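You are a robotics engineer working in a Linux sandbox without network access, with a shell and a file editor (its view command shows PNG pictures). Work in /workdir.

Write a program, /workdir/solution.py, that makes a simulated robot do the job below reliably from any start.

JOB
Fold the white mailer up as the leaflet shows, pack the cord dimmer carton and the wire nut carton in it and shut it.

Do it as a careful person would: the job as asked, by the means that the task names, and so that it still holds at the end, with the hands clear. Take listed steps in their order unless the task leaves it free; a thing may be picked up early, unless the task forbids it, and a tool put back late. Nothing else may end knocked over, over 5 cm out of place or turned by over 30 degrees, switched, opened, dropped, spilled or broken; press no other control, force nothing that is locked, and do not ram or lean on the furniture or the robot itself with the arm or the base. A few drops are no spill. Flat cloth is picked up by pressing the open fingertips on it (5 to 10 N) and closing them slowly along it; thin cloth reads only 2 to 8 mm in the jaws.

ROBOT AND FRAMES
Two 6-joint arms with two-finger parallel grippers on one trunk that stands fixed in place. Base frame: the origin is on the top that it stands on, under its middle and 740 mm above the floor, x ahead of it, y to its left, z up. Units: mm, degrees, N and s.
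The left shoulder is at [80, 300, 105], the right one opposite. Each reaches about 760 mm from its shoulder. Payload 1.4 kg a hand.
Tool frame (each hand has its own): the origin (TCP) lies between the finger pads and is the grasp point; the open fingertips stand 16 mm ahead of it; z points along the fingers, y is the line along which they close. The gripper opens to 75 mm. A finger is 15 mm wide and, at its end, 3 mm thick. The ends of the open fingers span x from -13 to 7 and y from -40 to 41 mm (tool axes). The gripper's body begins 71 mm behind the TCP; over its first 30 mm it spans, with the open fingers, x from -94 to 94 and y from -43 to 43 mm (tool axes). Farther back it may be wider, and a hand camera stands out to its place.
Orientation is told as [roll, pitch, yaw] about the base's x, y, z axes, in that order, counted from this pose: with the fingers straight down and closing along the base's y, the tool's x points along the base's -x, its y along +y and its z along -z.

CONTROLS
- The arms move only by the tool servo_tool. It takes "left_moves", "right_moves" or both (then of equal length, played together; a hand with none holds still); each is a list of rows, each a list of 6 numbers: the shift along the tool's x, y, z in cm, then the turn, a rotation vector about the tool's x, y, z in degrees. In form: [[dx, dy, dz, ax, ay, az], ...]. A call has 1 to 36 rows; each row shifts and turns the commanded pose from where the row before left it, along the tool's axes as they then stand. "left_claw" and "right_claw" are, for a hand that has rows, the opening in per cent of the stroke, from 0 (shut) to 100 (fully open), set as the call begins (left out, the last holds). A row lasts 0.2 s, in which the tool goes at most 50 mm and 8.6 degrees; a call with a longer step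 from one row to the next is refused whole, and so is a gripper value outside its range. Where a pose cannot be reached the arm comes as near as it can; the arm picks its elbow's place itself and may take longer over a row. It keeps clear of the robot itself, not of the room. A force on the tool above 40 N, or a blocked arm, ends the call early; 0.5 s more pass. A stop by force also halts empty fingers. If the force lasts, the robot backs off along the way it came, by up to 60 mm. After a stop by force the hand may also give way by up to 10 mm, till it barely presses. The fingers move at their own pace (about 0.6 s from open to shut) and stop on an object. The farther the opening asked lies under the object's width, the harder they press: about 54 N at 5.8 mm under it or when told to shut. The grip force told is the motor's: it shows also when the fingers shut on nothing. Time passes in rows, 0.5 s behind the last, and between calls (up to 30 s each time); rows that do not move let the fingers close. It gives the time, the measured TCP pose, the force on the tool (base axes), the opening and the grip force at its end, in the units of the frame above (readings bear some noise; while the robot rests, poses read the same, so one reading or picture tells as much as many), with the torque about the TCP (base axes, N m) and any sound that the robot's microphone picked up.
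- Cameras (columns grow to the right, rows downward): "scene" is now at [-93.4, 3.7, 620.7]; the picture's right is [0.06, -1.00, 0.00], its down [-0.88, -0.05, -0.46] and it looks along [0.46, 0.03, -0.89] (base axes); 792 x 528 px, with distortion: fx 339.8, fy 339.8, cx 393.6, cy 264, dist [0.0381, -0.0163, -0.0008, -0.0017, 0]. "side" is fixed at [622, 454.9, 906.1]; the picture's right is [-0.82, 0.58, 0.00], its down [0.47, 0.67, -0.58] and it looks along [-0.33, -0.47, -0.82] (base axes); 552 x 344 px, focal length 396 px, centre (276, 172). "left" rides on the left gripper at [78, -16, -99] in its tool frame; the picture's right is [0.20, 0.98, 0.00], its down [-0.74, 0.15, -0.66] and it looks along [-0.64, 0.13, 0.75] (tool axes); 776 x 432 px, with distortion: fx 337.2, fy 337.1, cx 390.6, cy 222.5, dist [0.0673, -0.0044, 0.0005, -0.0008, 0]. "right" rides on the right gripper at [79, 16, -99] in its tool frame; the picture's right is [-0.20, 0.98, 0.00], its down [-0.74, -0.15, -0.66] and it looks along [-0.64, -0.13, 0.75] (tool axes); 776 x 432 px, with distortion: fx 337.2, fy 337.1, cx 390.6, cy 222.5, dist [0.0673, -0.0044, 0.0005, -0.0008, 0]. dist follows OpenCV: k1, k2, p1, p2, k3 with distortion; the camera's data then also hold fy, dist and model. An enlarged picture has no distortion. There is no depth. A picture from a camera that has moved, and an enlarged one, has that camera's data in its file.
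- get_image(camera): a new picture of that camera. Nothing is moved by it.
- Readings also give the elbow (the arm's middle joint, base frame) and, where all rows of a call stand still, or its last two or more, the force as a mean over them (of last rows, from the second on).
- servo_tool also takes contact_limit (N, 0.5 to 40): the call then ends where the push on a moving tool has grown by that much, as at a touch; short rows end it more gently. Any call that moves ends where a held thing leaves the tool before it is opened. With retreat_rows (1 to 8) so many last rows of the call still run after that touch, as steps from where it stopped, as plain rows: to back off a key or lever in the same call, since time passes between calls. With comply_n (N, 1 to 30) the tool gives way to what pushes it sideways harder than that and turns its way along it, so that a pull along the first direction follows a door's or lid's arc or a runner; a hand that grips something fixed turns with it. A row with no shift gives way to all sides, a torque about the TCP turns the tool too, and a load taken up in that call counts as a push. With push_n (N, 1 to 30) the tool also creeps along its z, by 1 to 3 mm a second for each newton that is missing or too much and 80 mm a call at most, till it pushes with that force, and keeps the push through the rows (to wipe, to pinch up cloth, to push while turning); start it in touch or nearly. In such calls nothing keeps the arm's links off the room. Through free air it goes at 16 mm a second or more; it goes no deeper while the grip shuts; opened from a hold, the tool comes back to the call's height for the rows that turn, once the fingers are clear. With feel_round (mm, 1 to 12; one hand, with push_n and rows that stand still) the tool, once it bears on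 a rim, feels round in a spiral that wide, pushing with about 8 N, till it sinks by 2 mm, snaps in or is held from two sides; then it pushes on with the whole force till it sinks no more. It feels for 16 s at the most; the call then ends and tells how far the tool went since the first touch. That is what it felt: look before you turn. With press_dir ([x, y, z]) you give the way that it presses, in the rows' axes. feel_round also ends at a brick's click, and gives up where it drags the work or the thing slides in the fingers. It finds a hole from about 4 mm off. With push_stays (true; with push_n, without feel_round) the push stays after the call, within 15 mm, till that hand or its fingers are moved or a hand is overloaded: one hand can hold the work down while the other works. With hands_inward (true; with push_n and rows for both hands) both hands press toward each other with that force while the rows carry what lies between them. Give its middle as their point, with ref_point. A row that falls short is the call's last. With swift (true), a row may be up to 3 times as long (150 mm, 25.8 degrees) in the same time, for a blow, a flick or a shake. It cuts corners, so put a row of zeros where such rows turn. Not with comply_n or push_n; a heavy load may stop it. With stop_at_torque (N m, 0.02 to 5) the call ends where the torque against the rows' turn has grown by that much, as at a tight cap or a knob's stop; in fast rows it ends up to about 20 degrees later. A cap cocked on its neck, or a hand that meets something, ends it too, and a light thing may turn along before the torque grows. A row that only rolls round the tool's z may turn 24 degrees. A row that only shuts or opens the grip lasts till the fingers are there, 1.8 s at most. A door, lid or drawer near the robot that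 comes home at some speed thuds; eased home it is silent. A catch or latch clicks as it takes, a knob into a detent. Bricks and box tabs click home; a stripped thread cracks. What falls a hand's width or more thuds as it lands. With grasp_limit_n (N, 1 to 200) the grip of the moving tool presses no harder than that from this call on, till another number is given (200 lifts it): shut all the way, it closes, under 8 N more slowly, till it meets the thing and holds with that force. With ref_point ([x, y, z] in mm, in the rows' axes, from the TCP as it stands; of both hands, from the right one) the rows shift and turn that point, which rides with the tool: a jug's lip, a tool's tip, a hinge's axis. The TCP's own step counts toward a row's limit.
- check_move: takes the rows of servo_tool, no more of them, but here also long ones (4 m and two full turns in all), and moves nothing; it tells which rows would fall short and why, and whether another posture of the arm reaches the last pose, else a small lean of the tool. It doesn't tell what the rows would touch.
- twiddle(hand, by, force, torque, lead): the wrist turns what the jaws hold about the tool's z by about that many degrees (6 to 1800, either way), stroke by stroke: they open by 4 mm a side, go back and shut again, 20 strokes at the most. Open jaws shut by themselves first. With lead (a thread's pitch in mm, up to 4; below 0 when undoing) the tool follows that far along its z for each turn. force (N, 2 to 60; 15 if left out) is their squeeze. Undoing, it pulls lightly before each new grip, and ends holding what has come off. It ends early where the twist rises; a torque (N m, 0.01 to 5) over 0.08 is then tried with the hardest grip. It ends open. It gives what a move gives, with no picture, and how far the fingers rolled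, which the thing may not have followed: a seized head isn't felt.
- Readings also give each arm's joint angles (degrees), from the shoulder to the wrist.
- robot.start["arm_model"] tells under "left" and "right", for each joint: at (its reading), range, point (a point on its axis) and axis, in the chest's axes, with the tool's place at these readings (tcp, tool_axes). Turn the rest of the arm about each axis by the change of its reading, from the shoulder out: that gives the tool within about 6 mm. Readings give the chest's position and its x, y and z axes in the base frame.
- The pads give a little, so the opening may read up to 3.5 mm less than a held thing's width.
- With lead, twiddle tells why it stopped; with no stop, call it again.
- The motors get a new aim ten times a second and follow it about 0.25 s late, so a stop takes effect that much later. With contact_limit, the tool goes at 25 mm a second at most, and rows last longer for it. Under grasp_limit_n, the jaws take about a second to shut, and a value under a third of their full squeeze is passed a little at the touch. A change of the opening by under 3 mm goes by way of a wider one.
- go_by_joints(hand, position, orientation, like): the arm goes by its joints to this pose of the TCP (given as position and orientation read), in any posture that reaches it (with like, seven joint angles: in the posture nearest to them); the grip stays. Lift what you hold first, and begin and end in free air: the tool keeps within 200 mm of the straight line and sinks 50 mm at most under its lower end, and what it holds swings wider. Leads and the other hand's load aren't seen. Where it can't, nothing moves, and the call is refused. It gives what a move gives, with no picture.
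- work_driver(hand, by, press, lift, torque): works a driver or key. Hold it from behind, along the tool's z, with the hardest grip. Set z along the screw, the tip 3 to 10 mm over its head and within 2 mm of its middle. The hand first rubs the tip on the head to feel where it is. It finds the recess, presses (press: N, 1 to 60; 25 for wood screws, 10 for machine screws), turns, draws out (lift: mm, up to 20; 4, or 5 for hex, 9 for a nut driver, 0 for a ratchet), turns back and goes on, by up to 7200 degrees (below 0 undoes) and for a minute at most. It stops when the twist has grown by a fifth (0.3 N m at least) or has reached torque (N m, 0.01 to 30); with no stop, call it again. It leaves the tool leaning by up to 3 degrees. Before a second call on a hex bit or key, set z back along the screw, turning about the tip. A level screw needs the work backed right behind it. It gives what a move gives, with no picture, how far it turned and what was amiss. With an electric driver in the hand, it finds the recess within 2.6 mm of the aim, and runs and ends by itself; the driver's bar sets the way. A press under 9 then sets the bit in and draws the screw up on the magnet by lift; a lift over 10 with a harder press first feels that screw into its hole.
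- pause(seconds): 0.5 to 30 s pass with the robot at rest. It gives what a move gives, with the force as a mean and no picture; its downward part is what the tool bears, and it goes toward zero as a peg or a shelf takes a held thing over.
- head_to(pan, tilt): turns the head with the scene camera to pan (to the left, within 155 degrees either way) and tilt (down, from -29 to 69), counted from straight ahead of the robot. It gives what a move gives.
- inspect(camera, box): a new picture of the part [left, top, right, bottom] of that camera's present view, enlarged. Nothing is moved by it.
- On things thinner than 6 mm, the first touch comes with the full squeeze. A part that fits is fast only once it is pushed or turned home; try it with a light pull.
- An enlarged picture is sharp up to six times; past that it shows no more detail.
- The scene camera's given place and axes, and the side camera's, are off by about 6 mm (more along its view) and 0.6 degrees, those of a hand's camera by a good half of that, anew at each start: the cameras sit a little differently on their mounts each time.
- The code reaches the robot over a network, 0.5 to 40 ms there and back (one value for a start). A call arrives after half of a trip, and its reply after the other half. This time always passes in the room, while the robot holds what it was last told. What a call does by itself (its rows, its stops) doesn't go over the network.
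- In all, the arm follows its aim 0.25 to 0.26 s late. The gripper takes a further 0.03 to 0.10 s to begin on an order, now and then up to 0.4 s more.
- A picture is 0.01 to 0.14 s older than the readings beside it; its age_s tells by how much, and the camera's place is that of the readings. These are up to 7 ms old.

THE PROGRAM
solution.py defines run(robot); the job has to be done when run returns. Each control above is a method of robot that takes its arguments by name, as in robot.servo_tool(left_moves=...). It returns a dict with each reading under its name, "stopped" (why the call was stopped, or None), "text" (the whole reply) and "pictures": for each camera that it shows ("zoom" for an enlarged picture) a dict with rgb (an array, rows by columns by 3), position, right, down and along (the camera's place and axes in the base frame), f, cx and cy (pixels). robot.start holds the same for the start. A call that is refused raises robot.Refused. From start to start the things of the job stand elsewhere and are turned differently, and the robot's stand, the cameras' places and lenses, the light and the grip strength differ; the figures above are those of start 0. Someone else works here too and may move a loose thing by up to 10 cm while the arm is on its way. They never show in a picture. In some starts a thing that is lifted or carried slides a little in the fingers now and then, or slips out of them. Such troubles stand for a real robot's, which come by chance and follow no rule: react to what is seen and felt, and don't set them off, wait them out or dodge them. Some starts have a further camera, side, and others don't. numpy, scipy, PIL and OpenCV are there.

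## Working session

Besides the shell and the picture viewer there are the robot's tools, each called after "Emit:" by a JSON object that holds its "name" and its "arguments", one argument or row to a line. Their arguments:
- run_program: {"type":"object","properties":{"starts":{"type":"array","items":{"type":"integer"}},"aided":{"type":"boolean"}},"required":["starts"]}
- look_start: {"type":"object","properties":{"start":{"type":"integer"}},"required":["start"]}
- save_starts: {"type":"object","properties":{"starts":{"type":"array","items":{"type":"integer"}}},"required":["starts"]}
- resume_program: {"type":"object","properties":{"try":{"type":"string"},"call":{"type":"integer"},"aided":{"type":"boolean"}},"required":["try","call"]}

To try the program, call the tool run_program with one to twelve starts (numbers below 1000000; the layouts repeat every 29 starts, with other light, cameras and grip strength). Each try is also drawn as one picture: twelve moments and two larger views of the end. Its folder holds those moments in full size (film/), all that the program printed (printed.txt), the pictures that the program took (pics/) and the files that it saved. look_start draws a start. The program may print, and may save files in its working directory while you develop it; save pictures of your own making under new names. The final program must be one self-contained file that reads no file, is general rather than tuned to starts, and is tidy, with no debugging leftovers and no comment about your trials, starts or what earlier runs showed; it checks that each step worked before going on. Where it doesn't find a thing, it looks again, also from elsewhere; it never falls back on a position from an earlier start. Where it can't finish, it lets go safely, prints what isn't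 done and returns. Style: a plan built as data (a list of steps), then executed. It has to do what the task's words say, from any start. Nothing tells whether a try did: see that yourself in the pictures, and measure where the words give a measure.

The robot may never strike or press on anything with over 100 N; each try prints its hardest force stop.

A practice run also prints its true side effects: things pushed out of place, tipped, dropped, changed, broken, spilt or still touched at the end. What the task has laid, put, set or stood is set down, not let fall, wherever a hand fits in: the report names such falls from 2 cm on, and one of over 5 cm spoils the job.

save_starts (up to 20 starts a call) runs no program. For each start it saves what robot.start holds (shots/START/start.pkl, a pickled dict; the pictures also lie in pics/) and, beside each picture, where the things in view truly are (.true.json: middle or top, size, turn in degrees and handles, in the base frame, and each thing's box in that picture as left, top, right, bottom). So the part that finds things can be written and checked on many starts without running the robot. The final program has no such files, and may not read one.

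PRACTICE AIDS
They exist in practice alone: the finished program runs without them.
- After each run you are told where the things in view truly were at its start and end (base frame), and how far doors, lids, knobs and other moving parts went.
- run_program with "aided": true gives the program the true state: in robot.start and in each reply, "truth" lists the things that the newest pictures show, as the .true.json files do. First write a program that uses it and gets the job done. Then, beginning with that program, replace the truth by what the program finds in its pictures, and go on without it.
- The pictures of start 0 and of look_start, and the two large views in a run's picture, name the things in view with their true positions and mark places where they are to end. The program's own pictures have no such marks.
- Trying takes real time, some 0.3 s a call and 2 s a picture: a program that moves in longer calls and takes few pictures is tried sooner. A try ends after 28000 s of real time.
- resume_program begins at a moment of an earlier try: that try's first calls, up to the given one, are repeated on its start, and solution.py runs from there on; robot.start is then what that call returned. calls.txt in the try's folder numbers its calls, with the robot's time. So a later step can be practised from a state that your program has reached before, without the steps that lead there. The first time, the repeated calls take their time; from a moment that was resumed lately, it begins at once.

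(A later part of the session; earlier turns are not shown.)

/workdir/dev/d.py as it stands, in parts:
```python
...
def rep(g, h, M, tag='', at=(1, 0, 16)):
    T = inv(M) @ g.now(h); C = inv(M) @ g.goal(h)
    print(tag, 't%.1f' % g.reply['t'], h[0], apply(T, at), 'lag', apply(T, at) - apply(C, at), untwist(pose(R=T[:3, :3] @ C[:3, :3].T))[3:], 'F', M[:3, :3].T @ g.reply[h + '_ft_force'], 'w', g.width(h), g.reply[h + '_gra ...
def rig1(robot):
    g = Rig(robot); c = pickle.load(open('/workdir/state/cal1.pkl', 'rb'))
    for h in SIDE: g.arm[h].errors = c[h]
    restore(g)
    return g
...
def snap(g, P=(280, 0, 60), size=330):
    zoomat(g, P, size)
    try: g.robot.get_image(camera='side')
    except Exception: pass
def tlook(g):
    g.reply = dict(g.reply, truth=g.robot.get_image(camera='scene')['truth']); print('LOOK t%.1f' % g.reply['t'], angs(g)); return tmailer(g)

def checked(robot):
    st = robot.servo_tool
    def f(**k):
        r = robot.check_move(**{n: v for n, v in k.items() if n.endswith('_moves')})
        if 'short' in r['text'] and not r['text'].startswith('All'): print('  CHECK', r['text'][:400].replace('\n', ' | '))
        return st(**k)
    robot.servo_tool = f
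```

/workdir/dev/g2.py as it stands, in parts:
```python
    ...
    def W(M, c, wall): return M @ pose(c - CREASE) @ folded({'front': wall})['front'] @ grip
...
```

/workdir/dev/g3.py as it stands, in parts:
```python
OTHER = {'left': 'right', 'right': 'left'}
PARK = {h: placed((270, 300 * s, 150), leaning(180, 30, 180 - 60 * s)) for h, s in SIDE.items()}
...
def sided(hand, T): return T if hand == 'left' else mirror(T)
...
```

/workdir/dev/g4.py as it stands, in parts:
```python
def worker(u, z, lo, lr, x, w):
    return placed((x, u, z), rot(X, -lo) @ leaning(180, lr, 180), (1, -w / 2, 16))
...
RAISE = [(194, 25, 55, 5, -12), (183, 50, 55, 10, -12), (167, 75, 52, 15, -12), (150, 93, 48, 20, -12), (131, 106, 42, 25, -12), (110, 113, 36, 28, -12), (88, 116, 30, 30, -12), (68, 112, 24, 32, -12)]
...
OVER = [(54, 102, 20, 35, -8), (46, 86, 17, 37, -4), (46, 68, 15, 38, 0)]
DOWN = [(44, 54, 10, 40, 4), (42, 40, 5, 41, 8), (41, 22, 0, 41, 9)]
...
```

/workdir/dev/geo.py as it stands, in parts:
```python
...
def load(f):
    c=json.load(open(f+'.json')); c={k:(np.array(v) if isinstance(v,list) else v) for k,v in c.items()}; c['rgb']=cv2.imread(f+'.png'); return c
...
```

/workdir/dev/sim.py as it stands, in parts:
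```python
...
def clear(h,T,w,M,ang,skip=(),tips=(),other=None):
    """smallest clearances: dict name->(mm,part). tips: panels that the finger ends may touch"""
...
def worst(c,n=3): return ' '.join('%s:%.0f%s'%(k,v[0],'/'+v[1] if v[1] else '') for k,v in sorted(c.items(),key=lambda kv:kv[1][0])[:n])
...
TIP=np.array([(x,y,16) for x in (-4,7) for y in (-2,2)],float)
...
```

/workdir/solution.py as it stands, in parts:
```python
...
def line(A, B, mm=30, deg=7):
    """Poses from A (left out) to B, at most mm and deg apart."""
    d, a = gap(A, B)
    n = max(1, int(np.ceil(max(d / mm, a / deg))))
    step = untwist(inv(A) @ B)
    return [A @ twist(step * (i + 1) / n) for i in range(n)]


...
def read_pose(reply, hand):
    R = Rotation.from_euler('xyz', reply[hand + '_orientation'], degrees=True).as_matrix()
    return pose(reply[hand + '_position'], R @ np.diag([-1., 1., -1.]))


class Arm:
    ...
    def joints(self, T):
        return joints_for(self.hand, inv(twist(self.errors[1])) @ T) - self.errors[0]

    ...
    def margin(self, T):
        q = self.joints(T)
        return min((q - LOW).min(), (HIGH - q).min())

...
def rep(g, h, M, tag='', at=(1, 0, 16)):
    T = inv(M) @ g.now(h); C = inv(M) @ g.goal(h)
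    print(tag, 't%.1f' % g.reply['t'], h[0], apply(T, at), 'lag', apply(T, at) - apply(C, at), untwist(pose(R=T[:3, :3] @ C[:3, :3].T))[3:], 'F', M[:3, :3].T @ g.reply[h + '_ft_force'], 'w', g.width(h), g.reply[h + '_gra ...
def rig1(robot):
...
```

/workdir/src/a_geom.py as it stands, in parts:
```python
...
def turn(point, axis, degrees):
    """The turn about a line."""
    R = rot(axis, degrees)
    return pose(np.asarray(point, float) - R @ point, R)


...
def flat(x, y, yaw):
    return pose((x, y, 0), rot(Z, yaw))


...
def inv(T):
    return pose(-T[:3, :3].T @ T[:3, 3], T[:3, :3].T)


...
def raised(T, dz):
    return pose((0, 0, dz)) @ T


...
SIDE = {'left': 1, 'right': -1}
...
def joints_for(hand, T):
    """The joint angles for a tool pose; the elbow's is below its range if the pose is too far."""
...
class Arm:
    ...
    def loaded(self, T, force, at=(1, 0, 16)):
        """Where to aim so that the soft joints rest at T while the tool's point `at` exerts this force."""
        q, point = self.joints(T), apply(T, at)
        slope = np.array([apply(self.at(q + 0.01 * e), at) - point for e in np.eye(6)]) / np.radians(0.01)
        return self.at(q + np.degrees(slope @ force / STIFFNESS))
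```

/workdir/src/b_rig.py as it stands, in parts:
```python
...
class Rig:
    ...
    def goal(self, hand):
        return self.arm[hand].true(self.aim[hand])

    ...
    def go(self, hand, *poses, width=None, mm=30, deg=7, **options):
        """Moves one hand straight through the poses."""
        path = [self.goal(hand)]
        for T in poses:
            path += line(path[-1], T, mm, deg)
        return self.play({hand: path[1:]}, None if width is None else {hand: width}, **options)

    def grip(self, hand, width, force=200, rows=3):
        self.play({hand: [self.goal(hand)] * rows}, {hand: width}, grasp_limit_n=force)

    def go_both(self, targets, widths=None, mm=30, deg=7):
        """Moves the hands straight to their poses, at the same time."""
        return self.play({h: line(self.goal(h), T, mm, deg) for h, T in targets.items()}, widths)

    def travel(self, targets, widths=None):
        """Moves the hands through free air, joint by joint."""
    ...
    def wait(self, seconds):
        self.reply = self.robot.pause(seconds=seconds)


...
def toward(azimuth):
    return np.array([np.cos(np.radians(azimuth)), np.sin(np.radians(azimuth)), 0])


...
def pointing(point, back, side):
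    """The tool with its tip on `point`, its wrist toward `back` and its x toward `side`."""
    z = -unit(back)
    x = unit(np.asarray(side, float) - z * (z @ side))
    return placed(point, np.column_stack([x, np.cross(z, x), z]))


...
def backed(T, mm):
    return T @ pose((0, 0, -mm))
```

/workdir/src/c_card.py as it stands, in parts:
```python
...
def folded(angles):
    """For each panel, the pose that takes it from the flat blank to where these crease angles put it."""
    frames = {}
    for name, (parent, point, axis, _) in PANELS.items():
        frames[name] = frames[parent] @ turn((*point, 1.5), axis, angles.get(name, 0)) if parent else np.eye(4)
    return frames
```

```bash
cd /workdir && cat dev/s16.py dev/sim.py && cat runs/050_start1/printed.txt | tail -40; ls runs/050_start1/pics | tail; ls start0/pics
```

```text
exec(open('/workdir/dev/sim.py').read()); TIP=(1,0,16); exec(open('/workdir/dev/g3.py').read()); exec(open('/workdir/dev/g4.py').read())
M=flat(287,0,180); N=M@flat(0,0,180); h='left'; o='right'
ears={a+b:80 for a in ('left ','right ') for b in ('front ear','back ear')}
def lidgrip(lean,d,y,t,sx):
    F=flat(0,0,180)@folded({'back':lean})['back']
    return F@pointing([-114.5-d,-y,1.5],toward(270-t),toward(270-t+90*sx))
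W=N@worker(41,22,0,41,9,50)
for sx in (1,-1):
  for d,y,t in ((30,66,10),(30,66,20),(25,66,30),(45,66,20),(15,62,25),(60,66,30)):
    r=[]
    for lean in (68,90):
        H=N@sided(o,lidgrip(lean,d,y,t,sx)); base={'front':82,'back':lean,**ears}
        c=clear(o,H,3,M,base,skip=('lid','left wing','flap'),other=(W,50))
        P,Nn=cloud(o,3); P=apply(H,P[Nn=='body']); c['bodywing']=(pdist('left wing',M@folded(base)['left wing'],P).min(),''); r.append(worst(c,3))
    print(sx,d,y,t,r)
for f in ('a_geom','b_rig','c_card'): exec(open('/workdir/src/%s.py'%f).read())
from scipy.spatial import ConvexHull, cKDTree
import itertools
np.set_printoptions(precision=1,suppress=True,linewidth=170)
def box(x0,x1,y0,y1,z0,z1): return np.array(list(itertools.product((x0,x1),(y0,y1),(z0,z1))),float)
def cyl(a,b,r,n=10):
    a,b=np.array(a,float),np.array(b,float); t=unit(b-a); u=unit(np.cross(t,[.3,.5,.81])); v=np.cross(t,u)
    return np.array([p+r*(np.cos(k)*u+np.sin(k)*v) for p in (a,b) for k in np.arange(n)*2*np.pi/n])
FING=[[(7,16,2),(-4,16,2),(7,-12,7),(-29,-12,7)],[(7,-12,7),(-29,-12,7),(7,-42,17),(-56,-42,17)],[(7,-42,17),(-56,-42,17),(7,-60,26),(-96,-58,26)]]
def parts(h,w):
    P={}
    for s,n in ((1,'f+'),(-1,'f-')):
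        for k,F in enumerate(FING): P[n+str(k)]=np.array([(x,s*(w/2+y),z) for x,z,t in F for y in (0,t)],float)
    P['body']=box(-96,7,-43,43,-90,-62); P['wrist']=cyl((-44,0,-90),(-44,0,-195),31)
    cy=-16*SIDE[h]; P['stalk']=cyl((0,0,-105),(80,cy,-108),7,6); P['cam']=cyl((74,cy+1,-95),(94,cy-3,-118),17,8)
    return P
def sample(V,d):
    H=ConvexHull(V); out=[]
    for s in H.simplices:
        a,b,c=V[s]; n=int(max(np.linalg.norm(b-a),np.linalg.norm(c-a),np.linalg.norm(c-b))/d)+1
        out+=[a+(b-a)*i/n+(c-a)*j/n for i in range(n+1) for j in range(n+1-i)]
    out=np.array(out); _,i=np.unique(np.round(out/(d*.8)),axis=0,return_index=True)
    return np.vstack([V,out[i]])
_c={}
def cloud(h,w):
    k=(h,round(w))
    if k not in _c:
        P=parts(h,w); S={n:sample(V,3.5 if n[-1]=='0' else 7) for n,V in P.items()}
        _c[k]=(np.vstack(list(S.values())),np.array([n for n,v in S.items() for _ in v]))
    return _c[k]
def armpts(h,T):
    F=links(h,joints_for(h,T)); o=[f[:3,3] for f in F]
    return np.vstack([np.linspace(o[1],o[2],10),np.linspace(o[2],o[3],10),np.linspace(o[3],o[4],4),apply(F[3],np.linspace((0,0,74),(-75,0,80),5)),apply(F[3],np.linspace((-40,0,20),(-60,0,-20),2))])
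PL={}
for n,(_,_,_,o) in PANELS.items():
    o=np.array(o,float); E=ConvexHull(o).equations; PL[n]=E
def pdist(n,F,P):
    q=apply(inv(F),P); d=(q[:,:2]@PL[n][:,:2].T+PL[n][:,2]).max(1); z=abs(q[:,2]-1.5)-1.5
    return np.where((d>0)&(z>0),np.hypot(d,z),np.maximum(d,z))
def clear(h,T,w,M,ang,skip=(),tips=(),other=None):
    """smallest clearances: dict name->(mm,part). tips: panels that the finger ends may touch"""
    P,N=cloud(h,w); tipm=(P[:,2]>-13); P=apply(T,P); out={}; A=armpts(h,T)
    for n,F in folded(ang).items():
        if n in skip: continue
        d=pdist(n,M@F,P)
        if n in tips: d=d+tipm*50
        i=d.argmin(); out[n]=(d[i],N[i]); da=pdist(n,M@F,A).min()-36
        if da<d[i]: out[n]=(da,'arm')
    z=P[:,2]+tipm*50; i=z.argmin(); out['table']=(z[i],N[i])
    Q=np.vstack([P,A]); r=np.r_[np.zeros(len(P)),np.full(len(A),36)]
    out['mast']=((np.hypot(Q[:,0]+np.maximum(Q[:,2]-60,0)*.15,Q[:,1])-np.where(Q[:,2]<90,50,22)-r).min()-15,'')
    out['joints']=(Arm(h).margin(T),'')
    if other is not None:
        oh='left' if h=='right' else 'right'; P2=apply(other[0],cloud(oh,other[1])[0][::2]); A2=armpts(oh,other[0])
        t=cKDTree(P2); out['hand']=(min(t.query(P[::3])[0].min(),t.query(A)[0].min()-36,cKDTree(P).query(A2)[0].min()-36,cKDTree(A).query(A2)[0].min()-80)-10,'')
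    return out
def worst(c,n=3): return ' '.join('%s:%.0f%s'%(k,v[0],'/'+v[1] if v[1] else '') for k,v in sorted(c.items(),key=lambda kv:kv[1][0])[:n])
def shapes(M,ang,hands):
    S=[]
    for n,F in folded(ang).items():
        o=np.array(PANELS[n][3],float); S.append((apply(M@F,np.vstack([np.c_[o,np.full(len(o),z)] for z in (0,3)])),(235,235,235)))
    for h,(T,w) in hands.items():
        col=(220,130,90) if h=='left' else (90,120,230)
        S+=[(apply(T,V),col) for V in parts(h,w).values()]
        o=[f[:3,3] for f in links(h,joints_for(h,T))]; S+=[(cyl(o[k],o[k+1],28),col) for k in (1,2,3)]; S.append((cyl(*apply(links(h,joints_for(h,T))[3],[(0,0,74),(-95,0,74)]),30),col))
    S.append((cyl((0,0,0),(0,0,60),50),(90,90,90))); S.append((cyl((0,0,60),(-40,0,330),18),(90,90,90)))
    return S
def render(S,az,el,c,sc=1.0,size=(420,340)):
    W,H=size; d=-np.array([np.cos(np.radians(el))*np.cos(np.radians(az)),np.cos(np.radians(el))*np.sin(np.radians(az)),np.sin(np.radians(el))]); r=unit(np.cross(d,Z)); u=np.cross(d,r); R=np.array([r,u,d])
    img=np.full((H,W,3),(120,160,190),'u1'); zb=np.full((H,W),1e9); yy,xx=np.mgrid[:H,:W]
    for V,col in S:
        q=(V-c)@R.T*sc+[W/2,H/2,0]; Hh=ConvexHull(q)
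        for s,e in zip(Hh.simplices,Hh.equations):
            if e[2]>-1e-3: continue
            m=np.zeros((H,W),'u1'); cv2.fillConvexPoly(m,(q[s,:2]*16).astype('i4'),1,shift=4); m=m>0
            z=np.clip(-(e[0]*xx[m]+e[1]*yy[m]+e[3])/e[2],q[s,2].min(),q[s,2].max()); ok=z<zb[m]; i=(yy[m][ok],xx[m][ok]); zb[i]=z[ok]; img[i]=np.array(col)*(0.45+0.55*abs(e[:3]@unit([.4,.6,.7])))
    g=cv2.morphologyEx(np.minimum(zb,2000).astype('f4'),cv2.MORPH_GRADIENT,np.ones((2,2))); img[g>8]=0
    return img
def sheet(scenes,views=((0,5),(90,5),(180,89)),c=(290,0,80),sc=0.8,size=(420,340)):
    cv2.imwrite('/workdir/pics/t.png',np.vstack([np.hstack([render(shapes(*s),a,e,np.array(c),sc,size) for a,e in views]) for s in scenes]))
def frame(point, back, side, at=(1,0,16)):
    z=-unit(back); x=unit(np.asarray(side,float)-z*(z@side)); R=np.column_stack([x,np.cross(z,x),z]); return pose(np.asarray(point,float)-R@at,R)
def scan(h,seq,M,**k):
    """seq: (T,w,ang[,M[,other]])"""
    out={}
    for i,s in enumerate(seq):
        kk=dict(k)
        if len(s)>4: kk['other']=s[4]
        c=clear(h,s[0],s[1],s[3] if len(s)>3 and s[3] is not None else M,s[2],**kk)
        for n,v in c.items():
            if n not in out or v[0]<out[n][0]: out[n]=(v[0],v[1]+'@%d'%i)
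    return out
def marg(h,Ts): return min(Arm(h).margin(T) for T in Ts)
def S(a): return np.sin(np.radians(a))
def C(a): return np.cos(np.radians(a))
def search(f,lo,hi,n=150,seed=0,x0=None):
    """f(x)->dict of clearances; maximise a soft minimum"""
    rng=np.random.default_rng(seed); lo,hi=np.array(lo,float),np.array(hi,float)
    def sc(x):
        c=f(x); v=np.array([a[0] for a in c.values()]); return -4*np.log(np.exp(-np.clip(v,-100,40)/4).sum()),c
    best=(-1e9,None,None)
    for k in range(n):
        if k==0 and x0 is not None: x=np.array(x0,float)
        elif k<n/3 and (x0 is None or k%2): x=rng.uniform(lo,hi)
        else: x=np.clip(best[1]+rng.normal(size=len(lo))*(hi-lo)*rng.choice([.04,.1,.2])*(rng.random(len(lo))<.6),lo,hi)
        s,c=sc(x)
        if s>best[0]: best=(s,x,c)
    print(best[1],worst(best[2],5)); return best[1]
def D(a): return np.array([C(a),S(a),0])
def merge(**k): return {p+'.'+n:v for p,c in k.items() for n,v in c.items()}
TIP=np.array([(x,y,16) for x in (-4,7) for y in (-2,2)],float)
def axes(az,tilt,spin):
    """tool leaning `tilt` toward azimuth az; x would point to azimuth spin if it stood upright"""
    return rot(D(az+90),tilt)@np.column_stack([D(spin),D(spin-90),-Z])
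def poke(point,normal,R):
    P=TIP@R.T; mid=P.mean(0); return pose(np.asarray(point,float)-mid+normal*((mid-P)@normal).max(),R)
restored /workdir/runs/042_start1/aims.pkl 119.4
LOOK t119.4 M ([287.0, -3.0, 2.0], -90.0, 0) frwa=69.9 bawa=69.2
wall t130.5 l [ 18.2 -35.7  35.8] lag [ 6.5 -1.1  0.6] [-0.1 -1.7  0.4] F [ 3.4 -0.8  2.4] w 0.0 40.2  M ([287.0, -3.0, 2.0], -90.0, 0) frwa=135.2 bawa=69.2
8 t131.2 l [ 15.1 -35.9  32.5] lag [ 9.9 -2.   2.1] [-0.2 -2.6  0.3] F [ 5.8  0.4 10.8] w 0.0 40.6  M ([287.0, -3.0, 2.0], -90.0, 0) frwa=139.2 lefrea=-3.5 rifrea=-3.5 bawa=69.2
14 t132.0 l [ 14.  -36.2  30.9] lag [12.1 -2.5  3.3] [-0.2 -2.8  0.3] F [ 6.   0.4 12.2] w 0.0 40.5  M ([287.0, -3.0, 2.0], -90.0, 0) frwa=141.4 lefrea=-7.9 rifrea=-7.9 bawa=69.2
20 t132.7 l [ 12.6 -35.9  29. ] lag [13.1 -2.3  4.5] [ 0.  -3.2  0.3] F [ 7.7 -0.1 15.8] w 0.0 40.4  M ([287.0, -3.0, 2.0], -90.0, 0) frwa=143.8 lefrea=-13.0 rifrea=-13.0 bawa=69.2
held t142.2 l [ 11.  -35.8  27.4] lag [11.5 -2.2  2.8] [ 0.  -3.1  0.4] F [4.4 1.  8.1] w 0.0 40.9  M ([287.0, -3.0, 2.0], -90.0, 0) frwa=147.3 lefrea=-25.3 rifrea=-25.3 bawa=69.2
LOOK t144.8 M ([287.0, -3.0, 2.0], -90.0, 0) frwa=87.5 rifrea=-10.4 lefrea=-10.4 bawa=69.2
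back t155.6 l [-34.7 -60.2  27.8] lag [ 0.1 -2.9 -1. ] [-0.7 -0.2  0.2] F [ 0.4 -2.   1.1] w 0.0 40.7  M ([287.0, -3.0, 2.0], -90.0, 0) lebaea=144.7 bawa=71.0 lefrea=-10.4 rifrea=-10.4 frwa=87.5
front t171.8 l [ 39.7 -59.5  38.8] lag [ 1.9  0.3 -0.3] [-0.2 -0.5  0.5] F [ 1.2 -2.1  0.1] w 1.9 57.4  M ([285.0, -3.0, 2.0], -90.0, 0) lefrea=139.7 frwa=78.1 lebaea=80.7 rifrea=-10.4 bawa=68.4
back t197.7 r [-34.1  60.9  27.9] lag [ 0.7  3.5 -0.9] [ 0.4 -0.3 -0.2] F [1.2 1.  0.3] w 0.0 44.2  M ([285.0, -3.0, 2.0], -90.0, 0) ribaea=145.9 bawa=70.2 rifrea=-10.4 lefrea=77.6 frwa=84.4 lebaea=80.7
front t213.7 r [39.1 58.7 39. ] lag [ 1.3 -1.  -0.2] [-0.2 -0.6 -0.7] F [-0.  -0.3  0.8] w 1.9 57.0  M ([284.0, -3.0, 3.0], -90.0, 0) rifrea=139.1 frwa=78.4 ribaea=81.5 lefrea=77.5 lebaea=80.7 bawa=67.3
LOOK t225.5 M ([284.0, -3.0, 2.0], -90.0, 0) rifrea=77.3 lefrea=77.5 ribaea=81.5 lebaea=80.6
122_scene.json
122_scene.png
146_scene.json
146_scene.png
220_scene.json
220_scene.png
000_left.json
000_left.png
000_right.json
000_right.png
000_scene.json
000_scene.png
000_side.json
000_side.png
```

View /workdir/start0/pics/000_scene.png

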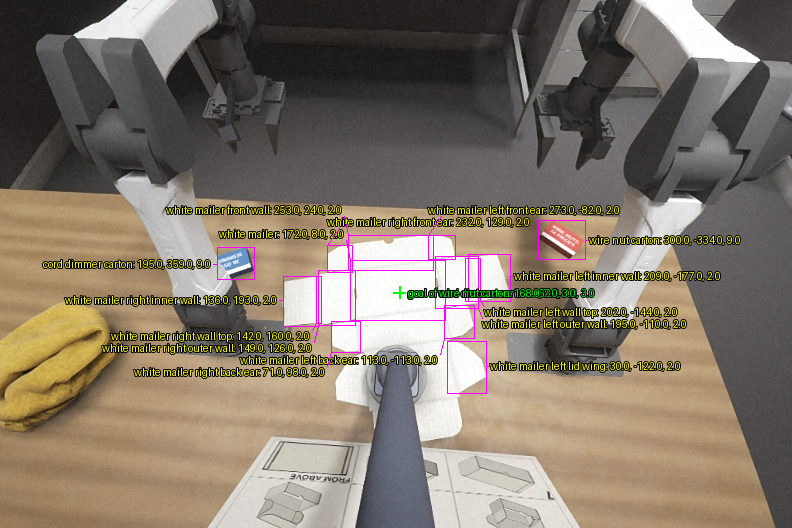

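```bash
cd /workdir && ls runs/050_start1 runs/050_start1/film; cat show.py
```

```text
runs/050_start1:
aims.pkl
calls.txt
film
film.png
log.pkl
pics
printed.txt
solution.py

runs/050_start1/film:
00_118s.png
01_119s.png
02_128s.png
03_145s.png
04_156s.png
05_165s.png
06_174s.png
07_186s.png
08_198s.png
09_221s.png
10_226s.png
11_226s.png
import sys,cv2,numpy as np
# usage: show.py ncols scale files...
n=int(sys.argv[1]); sc=float(sys.argv[2]); ims=[]
for f in sys.argv[3:]:
    i=cv2.imread(f); i=cv2.resize(i,None,fx=sc,fy=sc,interpolation=cv2.INTER_AREA)
    cv2.putText(i,f.split('/')[-1][:-4],(4,14),0,0.5,(0,255,0),1); ims.append(i)
H=max(i.shape[0] for i in ims);W=max(i.shape[1] for i in ims)
ims=[np.pad(i,((0,H-i.shape[0]),(0,W-i.shape[1]),(0,0))) for i in ims]
while len(ims)%n: ims.append(ims[0]*0)
cv2.imwrite('/workdir/pics/t.png',np.vstack([np.hstack(ims[k:k+n]) for k in range(0,len(ims),n)]))
```

View /workdir/runs/050_start1/pics/220_scene.png

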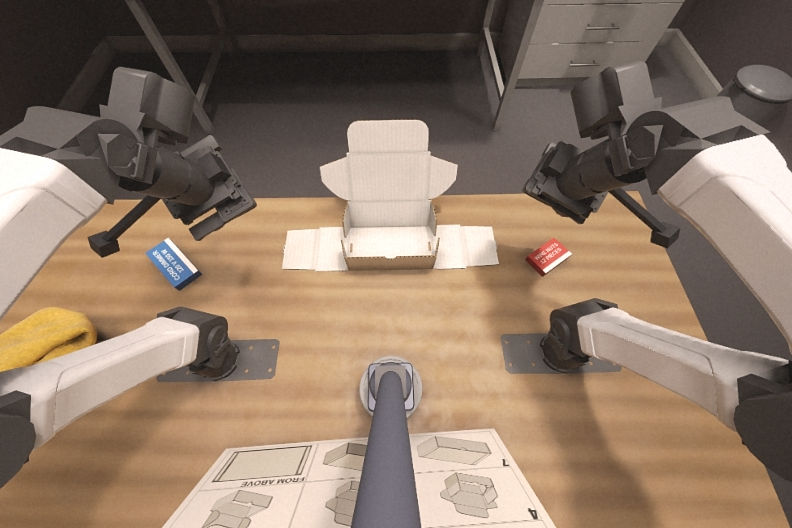

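```bash
cd /workdir && cat > dev/g5.py <<'EOF'
def lidgrip(lean):
    return flat(0, 0, 180) @ folded({'back': lean})['back'] @ pointing([-114.5 - 60, -66, 1.5], toward(240), toward(330))
def side(g, h, M, lean):
    o = OTHER[h]; N = M @ flat(0, 0, 180); W = lambda k, w=0: N @ sided(h, worker(*k, w)); H = lambda a: N @ sided(o, lidgrip(a))
    g.travel({o: backed(H(lean), 80), h: W((250, 60, 55, 0, -12))}, {o: 44, h: 0}); g.go_both({o: H(lean), h: W((240, 6, 55, 0, -12))}); g.grip(o, 0); rep(g, o, N, 'grip')
    tilt = N @ turn((0, -88 * SIDE[h], 0), X * SIDE[h], 5) @ inv(N)
    g.go(o, H(max(lean, 84))); g.go(o, raised(tilt @ H(max(lean, 84)), 3)); rep(g, o, N, 'tilt'); snap(g)
    g.go(h, W((197, 5, 55, 0, -12)), mm=10)
    g.go(o, H(max(lean, 84)), g.arm[o].loaded(H(max(lean, 84)), -18 * Z), mm=10); rep(g, o, N, 'press')
    g.go(h, *[W(k) for k in RAISE[:3]], mm=12); rep(g, h, N, 'raise'); snap(g)
    g.go(h, *[W(k) for k in RAISE[3:]], mm=12); rep(g, h, N, 'raised')
    g.go(h, W(RAISE[-1], 50), width=50, mm=9)
    g.go(h, *[W(k, 50) for k in OVER], mm=12); rep(g, h, N, 'over'); snap(g)
    g.go(o, g.arm[o].loaded(H(90), -12 * Z)); rep(g, o, N, 'upright')
    g.go(h, *[W(k, 50) for k in DOWN], mm=12); rep(g, h, N, 'down'); snap(g)
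    g.go(h, W((59, 20, 0, 41, 9), 32), width=32, mm=8); rep(g, h, N, 'light')
    g.go(h, W((80, 20, 0, 41, 9), 10), width=0); print(g.reply['text'][:300]); g.wait(1); rep(g, h, N, 'squeeze'); snap(g); print(g.reply['text'][:200])
    g.grip(h, 30); g.go(h, backed(g.goal(h), 70)); tlook(g)
    g.go(o, H(88)); g.grip(o, 44); g.go(o, backed(H(88), 80))
def run(robot):
    g = rig1(robot); checked(robot); side(g, 'left', flat(284, -3, 180), 67.5); g.travel(PARK); M = tlook(g)
EOF
./mk.sh src/a_geom.py src/b_rig.py src/c_card.py dev/d.py dev/g1.py dev/g3.py dev/g4.py dev/g5.py
```

```text
(no output)
```

Emit:
{"name": "resume_program", "arguments": {
  "try": "050_start1",
  "call": 187,
  "aided": true
}}

```text
start 1: the program crashed; ended at 226 s after 0 calls; force stops 0; side effects: none; picture: runs/051_start1/film.png
truly, at the start (base frame, mm): white mailer middle [296.0, 7.0, 2.0], turned 95.0 degrees; cord dimmer carton middle [250.0, 429.0, 9.0], turned 46.0 degrees; white mailer inside top [292.0, 7.0, 3.0], turned 95.0 degrees; wire nut carton middle [250.0, -322.0, 9.0], turned -56.0 degrees; white mailer left inner wall middle [314.0, -181.0, 2.0], turned to -0.0 degrees (shut 90.0, open 0.0); white mailer left wall top middle [311.0, -147.0, 2.0], turned to -0.0 degrees (shut 90.0, open 0.0); yellow t-shirt middle [50.0, 578.0, 35.0], its own corners (two of the hem, then the upper outer ends) [[77.0, 536.0, 1.0], [40.0, 576.0, 1.0], [77.0, 691.0, 1.0], [86.0, 608.0, 1.0]], the middle of its top edge [71.0, 610.0, 58.0], 16% lying open; white mailer left front ear middle [388.0, -92.0, 2.0], turned to -0.0 degrees (shut 90.0, open 0.0); white mailer left outer wall middle [308.0, -112.0, 2.0], turned to -0.0 degrees (shut 90.0, open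 0.0); white mailer left back ear middle [225.0, -108.0, 2.0], turned to 0.0 degrees (shut 90.0, open 0.0); white mailer right inner wall middle [278.0, 195.0, 2.0], turned to -0.0 degrees (shut 90.0, open 0.0); white mailer front wall middle [378.0, 15.0, 2.0], turned to 0.0 degrees (shut 90.0, open 0.0); white mailer left lid wing middle [142.0, -108.0, 2.0], turned to 0.0 degrees (shut 90.0, open 0.0); white mailer right wall top middle [281.0, 161.0, 2.0], turned to -0.0 degrees (shut 90.0, open 0.0); white mailer back wall middle [213.0, -1.0, 2.0], turned to -0.0 degrees (shut 90.0, open 0.0); white mailer right outer wall middle [285.0, 127.0, 2.0], turned to -0.0 degrees (shut 90.0, open 0.0)
truly, at the end (base frame, mm): white mailer middle [284.0, -3.0, 2.0], turned -90.0 degrees; cord dimmer carton middle [250.0, 429.0, 9.0], turned 46.0 degrees; white mailer inside top [288.0, -3.0, 3.0], turned -90.0 degrees; wire nut carton middle [250.0, -322.0, 9.0], turned -56.0 degrees; white mailer right inner wall middle [284.0, -192.0, 2.0], turned to 0.7 degrees (shut 90.0, open 0.0); white mailer left inner wall middle [284.0, 186.0, 2.0], turned to 0.7 degrees (shut 90.0, open 0.0); white mailer right wall top middle [284.0, -158.0, 2.0], turned to -0.2 degrees (shut 90.0, open 0.0); white mailer left wall top middle [284.0, 152.0, 2.0], turned to -0.2 degrees (shut 90.0, open 0.0); white mailer right lid wing middle [379.0, -103.0, 105.0], turned to 0.2 degrees (shut 90.0, open 0.0); white mailer right outer wall middle [284.0, -123.0, 2.0], turned to 0.2 degrees (shut 90.0, open 0.0); white mailer left lid wing middle [380.0, 97.0, 105.0], turned to -1.4 degrees (shut 90.0, open 0.0); white mailer right front ear middle [251.0, -93.0, 34.0], turned to 77.3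 degrees (shut 90.0, open 0.0); white mailer left outer wall middle [284.0, 117.0, 2.0], turned to -0.0 degrees (shut 90.0, open 0.0); white mailer left front ear middle [251.0, 87.0, 34.0], turned to 77.5 degrees (shut 90.0, open 0.0); white mailer right back ear middle [326.0, -91.0, 38.0], turned to 81.5 degrees (shut 90.0, open 0.0); white mailer left back ear middle [326.0, 86.0, 38.0], turned to 80.6 degrees (shut 90.0, open 0.0)
truly, parts that move: white mailer left inner wall turns from 90 (shut) to 0 (open) degrees: -0 at the start, -0 to 1.2 on the way, 0.7 at the end; white mailer left wall top turns from 90 (shut) to 0 (open) degrees: -0 at the start, -0.6 to 0.8 on the way, -0.2 at the end; white mailer left front ear turns from 90 (shut) to 0 (open) degrees: -0 at the start, -25.3 to 139.7 on the way, 77.5 at the end; white mailer left outer wall turns from 90 (shut) to 0 (open) degrees: -0 at the start, -2.4 to 0.3 on the way, -0 at the end; white mailer left back ear turns from 90 (shut) to 0 (open) degrees: 0 at the start, 0 to 144.9 on the way, 80.6 at the end; white mailer right inner wall turns from 90 (shut) to 0 (open) degrees: -0 at the start, -0 to 0.7 on the way, 0.7 at the end; white mailer front wall turns from 90 (shut) to 0 (open) degrees: 0 at the start, 0 to 147.3 on the way, 84.5 at the end; white mailer left lid wing turns from 90 (shut) to 0 (open) degrees: 0 at the start, -1.5 to 1.3 on the way, -1.4 at the end
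restored /workdir/runs/050_start1/aims.pkl 225.5
  TEXT []
Traceback (most recent call last):
  File "solution.py", line 581, in run
    g = rig1(robot); checked(robot); side(g, 'left', flat(284, -3, 180), 67.5); g.travel(PARK); M = tlook(g)
                                     ~~~~^^^^^^^^^^^^^^^^^^^^^^^^^^^^^^^^^^^^^
  File "solution.py", line 565, in side
    g.travel({o: backed(H(lean), 80), h: W((250, 60, 55, 0, -12))}, {o: 44, h: 0}); g.go_both({o: H(lean), h: W((240, 6, 55, 0, -12))}); g.grip(o, 0); rep(g, o, N, 'grip')
    ~~~~~~~~^^^^^^^^^^^^^^^^^^^^^^^^^^^^^^^^^^^^^^^^^^^^^^^^^^^^^^^^^^^^^^^^^^^^^^
  File "solution.py", line 232, in travel
    return self.play(paths, widths)
           ~~~~~~~~~^^^^^^^^^^^^^^^
  File "solution.py", line 382, in _p2
    r = _play2(self, *a, **k); _log.append((dict(self.aim), {n: v for n, v in self.reply.items() if n not in ('pictures', 'text', 'truth')})); pickle.dump(_log, open('log.pkl', 'wb')); _aims[key(self.reply)] = dict(self.aim); pickle.dump(_aims, open('aims.pkl', 'wb')); return r
  File "solution.py", line 357, in _p
    try: r = _play(self, *a, **k)
             ~~~~~^^^^^^^^^^^^^^^
  File "solution.py", line 183, in play
    raise Trouble('a pose is out of the %s arm\'s reach' % hand)
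<run_path>.Trouble: a pose is out of the right arm's reach
```

```bash
cd /workdir && cat > dev/dry.py <<'EOF'
# usage: python3 dev/dry.py RUN  (dry-runs solution.py kinematically from the end state of RUN)
import sys, pickle, os, numpy as np, runpy
from scipy.spatial.transform import Rotation
log = pickle.load(open('/workdir/runs/%s/log.pkl' % sys.argv[1], 'rb'))
aim, last = log[int(sys.argv[2]) if len(sys.argv) > 2 else -1]
os.makedirs('/tmp/dry', exist_ok=True); os.chdir('/tmp/dry')
S = runpy.run_path('/workdir/solution.py'); S = S['run'].__globals__
class Fake:
    class Refused(Exception): pass
    def __init__(s):
        s.T = {h: aim[h].copy() for h in aim}; s.w = {h: last[h + '_width'] for h in aim}; s.t = last['t']; s.n = 0; s.start = s.rep(); s.low = {}
    def rep(s):
        r = dict(t=s.t, stopped=None, text='', truth=[], pictures={})
        for h, T in s.T.items():
            r[h + '_position'] = T[:3, 3]; r[h + '_orientation'] = Rotation.from_matrix(T[:3, :3] @ np.diag([-1., 1, -1])).as_euler('xyz', degrees=True)
            r[h + '_width'] = s.w[h]; r[h + '_ft_force'] = np.zeros(3); r[h + '_grasp_force'] = 57
        return r
    def servo_tool(s, **k):
        for h in s.T:
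            for row in k.get(h + '_moves', []):
                assert np.linalg.norm(row[:3]) <= 5.001 and np.linalg.norm(row[3:]) <= 8.601, ('row too long', row)
                s.T[h] = s.T[h] @ S['twist'](np.array(row) * [10, 10, 10, 1, 1, 1])
            if h + '_claw' in k: s.w[h] = max(2.2, k[h + '_claw'] * .75)
        s.t += .5 + .2 * max(len(k.get(h + '_moves', [])) for h in s.T); s.n += 1
        return s.rep()
    def check_move(s, **k): return dict(text='All')
    def pause(s, seconds): s.t += seconds; return s.rep()
S['snap'] = lambda *a, **k: None; S['rep'] = lambda *a, **k: None; S['angs'] = lambda g: ''; S['restore'] = lambda g: None
S['tlook'] = lambda g: S['flat'](*S.get('DRYM', (284, -3, 180)))
low = []
pl = S['Rig'].play
def play(self, paths, *a, **k):
    import traceback
    for h, p in paths.items():
        m = [self.arm[h].margin(T) for T in p]; i = int(np.argmin(m))
        if m[i] < 4:
            fr = [f for f in traceback.extract_stack() if f.filename.endswith('solution.py') and f.name not in ('go', 'travel', 'go_both', 'grip')][-1]
            print('margin %.1f' % m[i], h, i, len(p), self.arm[h].joints(p[i]).round(), fr.name, fr.line[:110])
    return pl(self, paths, *a, **k)
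S['Rig'].play = play
f = Fake(); S['run'](f); print('dry ok', f.n, 'calls', round(f.t - last['t']), 's')
EOF
python3 dev/dry.py 050_start1 2>&1 | cut -c1-200 | head -5
```

```text
margin -4.9 right 10 11 [  4.  29.  72.  93.  29. -82.] side g.travel({o: backed(H(lean), 80), h: W((250, 60, 55, 0, -12))}, {o: 44, h: 0}); g.go_both({o: H(lean), h: W((2
  TEXT []
Traceback (most recent call last):
  File "/workdir/dev/dry.py", line 41, in <module>
    f = Fake(); S['run'](f); print('dry ok', f.n, 'calls', round(f.t - last['t']), 's')
```

```bash
cd /workdir && cat > dev/s17.py <<'EOF'
exec(open('/workdir/dev/sim.py').read()); TIP=(1,0,16); exec(open('/workdir/dev/g3.py').read()); exec(open('/workdir/dev/g4.py').read())
M=flat(284,0,180); N=M@flat(0,0,180); h='left'; o='right'
ears={a+b:80 for a in ('left ','right ') for b in ('front ear','back ear')}
def lidgrip(lean,d,y,t,sx):
    F=flat(0,0,180)@folded({'back':lean})['back']
    return F@pointing([-114.5-d,-y,1.5],toward(270-t),toward(270-t+90*sx))
W=N@worker(41,22,0,41,9,50)
for sx in (1,-1):
  for d,y,t in ((60,66,30),(60,66,20),(50,66,15),(50,66,5),(40,66,20)):
    r=[]
    for lean in (67,90):
        H=N@sided(o,lidgrip(lean,d,y,t,sx)); base={'front':82,'back':lean,**ears}
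        c=clear(o,H,3,M,base,skip=('lid','left wing','flap'),other=(W,50))
        r.append((worst(c,3),joints_for(o,H).round(),joints_for(o,backed(H,75)).round()))
    print(sx,d,y,t,*r,sep='\n   ')
EOF
python3 dev/s17.py
```

```text
1
   60
   66
   30
   ('joints:24 back:55/f+0 left back ear:58/f-0', array([ 15.,  25.,  87.,  64.,  27., -59.]), array([  5.,  31.,  70.,  93.,  28., -80.]))
   ('joints:33 back:55/f+0 left back ear:58/f-0', array([ 20.,  -3., 118.,  34.,  35., -54.]), array([  7.,  -2., 107.,  63.,  31., -76.]))
1
   60
   66
   20
   ('joints:17 back:54/f+0 left back ear:57/f-0', array([ 12.,  21.,  98.,  49.,  19., -53.]), array([  1.,  29.,  81.,  89.,  20., -87.]))
   ('joints:23 back:54/f+0 left back ear:57/f-0', array([ 16.,  -4., 126.,  21.,  25., -50.]), array([  2.,   0., 113.,  63.,  20., -85.]))
1
   50
   66
   15
   ('joints:13 left inner:44/cam back:44/f+0', array([ 11.,  18., 108.,  34.,  15., -46.]), array([ -0.,  29.,  89.,  87.,  15., -92.]))
   ('joints:19 left inner:42/cam back:44/f+0', array([ 14.,  -3., 132.,   8.,  21., -46.]), array([ -1.,   3., 116.,  62.,  15., -92.]))
1
   50
   66
   5
   ('joints:7 left inner:20/cam table:22/cam', array([  9.,  15., 128., -21.,   9.,  -9.]), array([  -3.,   35.,   93.,   99.,    7., -114.]))
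   ('joints:11 left inner:18/cam table:21/cam', array([ 12.,   0., 144., -31.,  13., -23.]), array([  -4.,   17.,  114.,   86.,    6., -127.]))
1
   40
   66
   20
   ('joints:17 back:34/f+0 left back ear:38/f-0', array([ 12.,  20., 104.,  43.,  19., -52.]), array([  1.,  28.,  87.,  84.,  20., -87.]))
   ('joints:23 back:34/f+0 left back ear:38/f-0', array([ 16.,  -2., 129.,  16.,  25., -50.]), array([  2.,   1., 117.,  58.,  20., -85.]))
-1
   60
   66
   30
   ('joints:10 back:44/f+1 left back ear:52/f+0', array([  9.,  25., 105.,  58.,  28., 108.]), array([-2., 29., 91., 86., 31., 87.]))
   ('joints:7 back:44/f+1 left back ear:52/f+0', array([ 11.,   4., 129.,  29.,  32., 111.]), array([ -2.,   5., 118.,  62.,  30.,  85.]))
-1
   60
   66
   20
   ('joints:4 back:35/f+1 table:39/body', array([  8.,  23., 114.,  42.,  18., 114.]), array([-4., 31., 99., 82., 22., 80.]))
   ('joints:1 back:35/f+1 left back ear:46/f-0', array([ 10.,   6., 135.,  13.,  22., 117.]), array([ -5.,  11., 121.,  60.,  21.,  76.]))
-1
   50
   66
   15
   ('joints:-5 table:21/body back:25/f+1', array([  8.,  23., 122.,  26.,  14., 123.]), array([ -5.,  33., 104.,  79.,  17.,  76.]))
   ('joints:-5 back:25/f+1 left back ear:33/f-0', array([ 10.,  10., 140.,  -2.,  18., 123.]), array([ -5.,  17., 123.,  59.,  16.,  70.]))
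-1
   50
   66
   5
   ('joints:-52 table:6/body back:19/f+1', array([  9.,  25., 141., -43.,   8., 170.]), array([ -5.,  41., 107.,  87.,   8.,  57.]))
   ('joints:-36 back:19/f+1 left outer:21/f+2', array([ 10.,  21., 150., -54.,  11., 154.]), array([ -5.,  32., 119.,  76.,   7.,  42.]))
-1
   40
   66
   20
   ('joints:3 back:20/f+1 table:20/body', array([  8.,  24., 118.,  37.,  18., 115.]), array([ -4.,  31., 103.,  78.,  22.,  80.]))
   ('joints:1 back:20/f+1 left back ear:27/f-0', array([ 10.,  10., 137.,   8.,  22., 117.]), array([ -5.,  14., 124.,  56.,  21.,  76.]))
```

```bash
cd /workdir && sed -i 's/pointing(\[-114.5 - 60, -66, 1.5\], toward(240), toward(330))/pointing([-114.5 - 42, -66, 1.5], toward(250), toward(340))/; s/backed(H(lean), 80)/backed(H(lean), 73)/; s/backed(H(88), 80)/backed(H(88), 73)/' dev/g5.py && ./mk.sh src/a_geom.py src/b_rig.py src/c_card.py dev/d.py dev/g1.py dev/g3.py dev/g4.py dev/g5.py && python3 dev/dry.py 050_start1 2>&1 | cut -c1-200 | head -8
```

```text
dry ok 21 calls 31 s
```

Emit:
{"name": "resume_program", "arguments": {
  "try": "050_start1",
  "call": 187,
  "aided": true
}}

```text
start 1: the program ran to its end; ended at 260 s after 56 calls; force stops 0; side effects: none; picture: runs/052_start1/film.png
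truly, at the start (base frame, mm): white mailer middle [296.0, 7.0, 2.0], turned 95.0 degrees; cord dimmer carton middle [250.0, 429.0, 9.0], turned 46.0 degrees; white mailer inside top [292.0, 7.0, 3.0], turned 95.0 degrees; wire nut carton middle [250.0, -322.0, 9.0], turned -56.0 degrees; white mailer left inner wall middle [314.0, -181.0, 2.0], turned to -0.0 degrees (shut 90.0, open 0.0); white mailer left wall top middle [311.0, -147.0, 2.0], turned to -0.0 degrees (shut 90.0, open 0.0); yellow t-shirt middle [50.0, 578.0, 35.0], its own corners (two of the hem, then the upper outer ends) [[77.0, 536.0, 1.0], [40.0, 576.0, 1.0], [77.0, 691.0, 1.0], [86.0, 608.0, 1.0]], the middle of its top edge [71.0, 610.0, 58.0], 16% lying open; white mailer left front ear middle [388.0, -92.0, 2.0], turned to -0.0 degrees (shut 90.0, open 0.0); white mailer left outer wall middle [308.0, -112.0, 2.0], turned to -0.0 degrees (shut 90.0, open 0.0); white mailer left back ear middle [225.0, -108.0, 2.0], turned to 0.0 degrees (shut 90.0, open 0.0); white mailer right inner wall middle [278.0, 195.0, 2.0], turned to -0.0 degrees (shut 90.0, open 0.0); white mailer front wall middle [378.0, 15.0, 2.0], turned to 0.0 degrees (shut 90.0, open 0.0); white mailer left lid wing middle [142.0, -108.0, 2.0], turned to 0.0 degrees (shut 90.0, open 0.0); white mailer right wall top middle [281.0, 161.0, 2.0], turned to -0.0 degrees (shut 90.0, open 0.0); white mailer back wall middle [213.0, -1.0, 2.0], turned to -0.0 degrees (shut 90.0, open 0.0); white mailer right outer wall middle [285.0, 127.0, 2.0], turned to -0.0 degrees (shut 90.0, open 0.0)
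truly, at the end (base frame, mm): white mailer middle [283.0, -5.0, 2.0], turned -90.0 degrees; cord dimmer carton middle [250.0, 429.0, 9.0], turned 46.0 degrees; white mailer inside top [287.0, -5.0, 3.0], turned -90.0 degrees; wire nut carton middle [250.0, -322.0, 9.0], turned -56.0 degrees; white mailer right inner wall middle [282.0, -194.0, 4.0], turned to 0.7 degrees (shut 90.0, open 0.0); white mailer left wall top middle [283.0, 123.0, 54.0], turned to 39.8 degrees (shut 90.0, open 0.0); white mailer right wall top middle [282.0, -160.0, 2.0], turned to 0.9 degrees (shut 90.0, open 0.0); white mailer right lid wing middle [353.0, -105.0, 113.0], turned to 0.5 degrees (shut 90.0, open 0.0); white mailer left inner wall middle [283.0, 96.0, 72.0], turned to 61.3 degrees (shut 90.0, open 0.0); white mailer left lid wing middle [354.0, 95.0, 113.0], turned to -1.3 degrees (shut 90.0, open 0.0); white mailer left outer wall middle [283.0, 104.0, 26.0], turned to 50.8 degrees (shut 90.0, open 0.0); white mailer right outer wall middle [283.0, -125.0, 2.0], turned to 0.6 degrees (shut 90.0, open 0.0); white mailer right front ear middle [249.0, -95.0, 34.0], turned to 77.2 degrees (shut 90.0, open 0.0); white mailer right back ear middle [317.0, -93.0, 35.0], turned to 81.4 degrees (shut 90.0, open 0.0); white mailer left front ear middle [249.0, 84.0, 35.0], turned to 79.6 degrees (shut 90.0, open 0.0); white mailer left back ear middle [318.0, 84.0, 35.0], turned to 80.8 degrees (shut 90.0, open 0.0)
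truly, parts that move: white mailer left inner wall turns from 90 (shut) to 0 (open) degrees: -0 at the start, -0 to 111.7 on the way, 61.3 at the end; white mailer left wall top turns from 90 (shut) to 0 (open) degrees: -0 at the start, -0.2 to 76.1 on the way, 39.8 at the end; white mailer left front ear turns from 90 (shut) to 0 (open) degrees: -0 at the start, -0 to 90.3 on the way, 79.6 at the end; white mailer left outer wall turns from 90 (shut) to 0 (open) degrees: -0 at the start, -0 to 90.4 on the way, 50.8 at the end; white mailer left back ear turns from 90 (shut) to 0 (open) degrees: 0 at the start, 0 to 90.3 on the way, 80.8 at the end; white mailer right inner wall turns from 90 (shut) to 0 (open) degrees: -0 at the start, -0 to 0.7 on the way, 0.7 at the end; white mailer front wall turns from 90 (shut) to 0 (open) degrees: 0 at the start, 0 to 84.5 on the way, 81.6 at the end; white mailer left lid wing turns from 90 (shut) to 0 (open) degrees: 0 at the start, -1.4 to 0 on the way, -1.3 at the end
ato=4.4 li=4.0 ribaea=81.4 leouwa=7.8 bawa=80.3 lefrea=77.5 rifrea=77.2 lebaea=80.6
raise t239.0 l [ -9.7 167.8  72.8] lag [ 2.3  0.8 -2.2] [ 0.5 -0.4  0.1] F [ 2.3  1.5 -0.8] w 0.0 43.7  M ([283.0, -6.0, 2.0], -90.0, 1) leinwa=7.2 lewato=8.2 li=5.5 ribaea=81.4 leouwa=36.6 lefrea=77.5 bawa=79.6 lebaea=80.6 rifrea=77.2
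raised t241.9 l [-11.5  70.6 110.8] lag [ 0.5  2.6 -1.2] [ 0.9 -0.3 -0. ] F [0.2 1.1 0.5] w 0.0 43.8  M ([283.0, -6.0, 2.0], -90.0, 0) leinwa=10.5 lewato=12.3 li=5.6 ribaea=81.4 lefrea=90.1 leouwa=90.4 lebaea=90.1 bawa=78.9 frwa=81.0
over t244.8 l [-0.1 66.3 63.5] lag [-0.1 -3.8  2. ] [-0.9  0.3 -0.2] F [-1.4 -0.   2.5] w 49.9 0.1  M ([283.0, -6.0, 2.0], -90.0, 0) lewato=60.2 leinwa=31.4 leouwa=90.3 lefrea=89.8 lebaea=90.0 li=5.7 ribaea=81.4 frwa=81.0 bawa=79.0
upright t245.6 r [ 55.  -68.5 101.9] lag [ 7.8 11.1 20.3] [ 5.2 -4.2  2.7] F [ 0.7  0.7 11.6] w 2.4 57.1  M ([283.0, -5.0, 2.0], -90.0, 0) lewato=61.9 leinwa=29.7 leouwa=90.1 lefrea=89.6 lebaea=89.6 li=5.8 ribaea=81.4 frwa=81.0 bawa=84.5
down t247.3 l [12.5 62.5 23.6] lag [ 3.5 -3.5  1.6] [-1.1 -0.5  0.2] F [-0.4 -0.5  1.9] w 49.9 0.5  M ([284.0, -5.0, 2.0], -91.0, 0) leinwa=62.6 leouwa=90.2 lewato=76.1 lebaea=89.8 lefrea=89.8 li=5.6 ribaea=81.4 bawa=84.7 frwa=81.4
light t248.2 l [12.7 71.6 21.7] lag [ 3.7 -3.4  1.7] [-0.6 -0.8  0.2] F [ 0.  -1.4  1. ] w 31.9 0.9  M ([284.0, -5.0, 2.0], -91.0, 0) leinwa=78.8 leouwa=90.0 lewato=76.0 lebaea=89.6 lefrea=89.6 li=5.6 ribaea=81.4 bawa=84.7 frwa=81.6
t: 249.5
left_position: [283.0, 76.2, 35.5]
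left_orientation: [-2.0, -41.0, 1.0]
left_ft_force: [1.2, -2.1, 1.5]
left_moment: [0.13, 0.03, -0.07]
left_width: 8.4
left_grasp_force: 56.5
left_joint angles: [56.1, -3.3, 0.0, 133.6, 22.6, 122.1, 48.4]
left_elbow: [63.1, 296.1, 369.1]
right_position: [33
squeeze t251.0 l [12.  82.9 20.8] lag [ 3.  -2.1  0.8] [-0.3 -1.   0.2] F [-0.3 -1.8  1.6] w 8.4 56.5  M ([284.0, -5.0, 2.0], -91.0, 0) leouwa=90.0 leinwa=111.7 lebaea=89.5 lewato=68.3 lefrea=89.5 li=5.5 ribaea=81.4 bawa=84.8 frwa=81.6
t: 251.0
left_position: [283.0, 76.2, 35.5]
left_orientation: [-2.0, -41.0, 0.9]
left_ft_force: [-0.3, -1.8, 1.6]
left_mean force: [0.39, -1.62, 1.9]
left_moment: [0.12, 0.01, -0.09]
left_width: 8.4
l
LOOK t253.5 M ([283.0, -6.0, 2.0], -90.0, 0) leinwa=65.7 lewato=42.7 lefrea=85.7 leouwa=73.5 li=5.2 ribaea=81.4 lebaea=86.7 frwa=81.7 bawa=85.1
LOOK t259.6 M ([283.0, -5.0, 2.0], -90.0, 0) lewato=39.8 leinwa=61.3 leouwa=50.8 rifrea=77.2 ribaea=81.4 lefrea=79.6 lebaea=80.8
```

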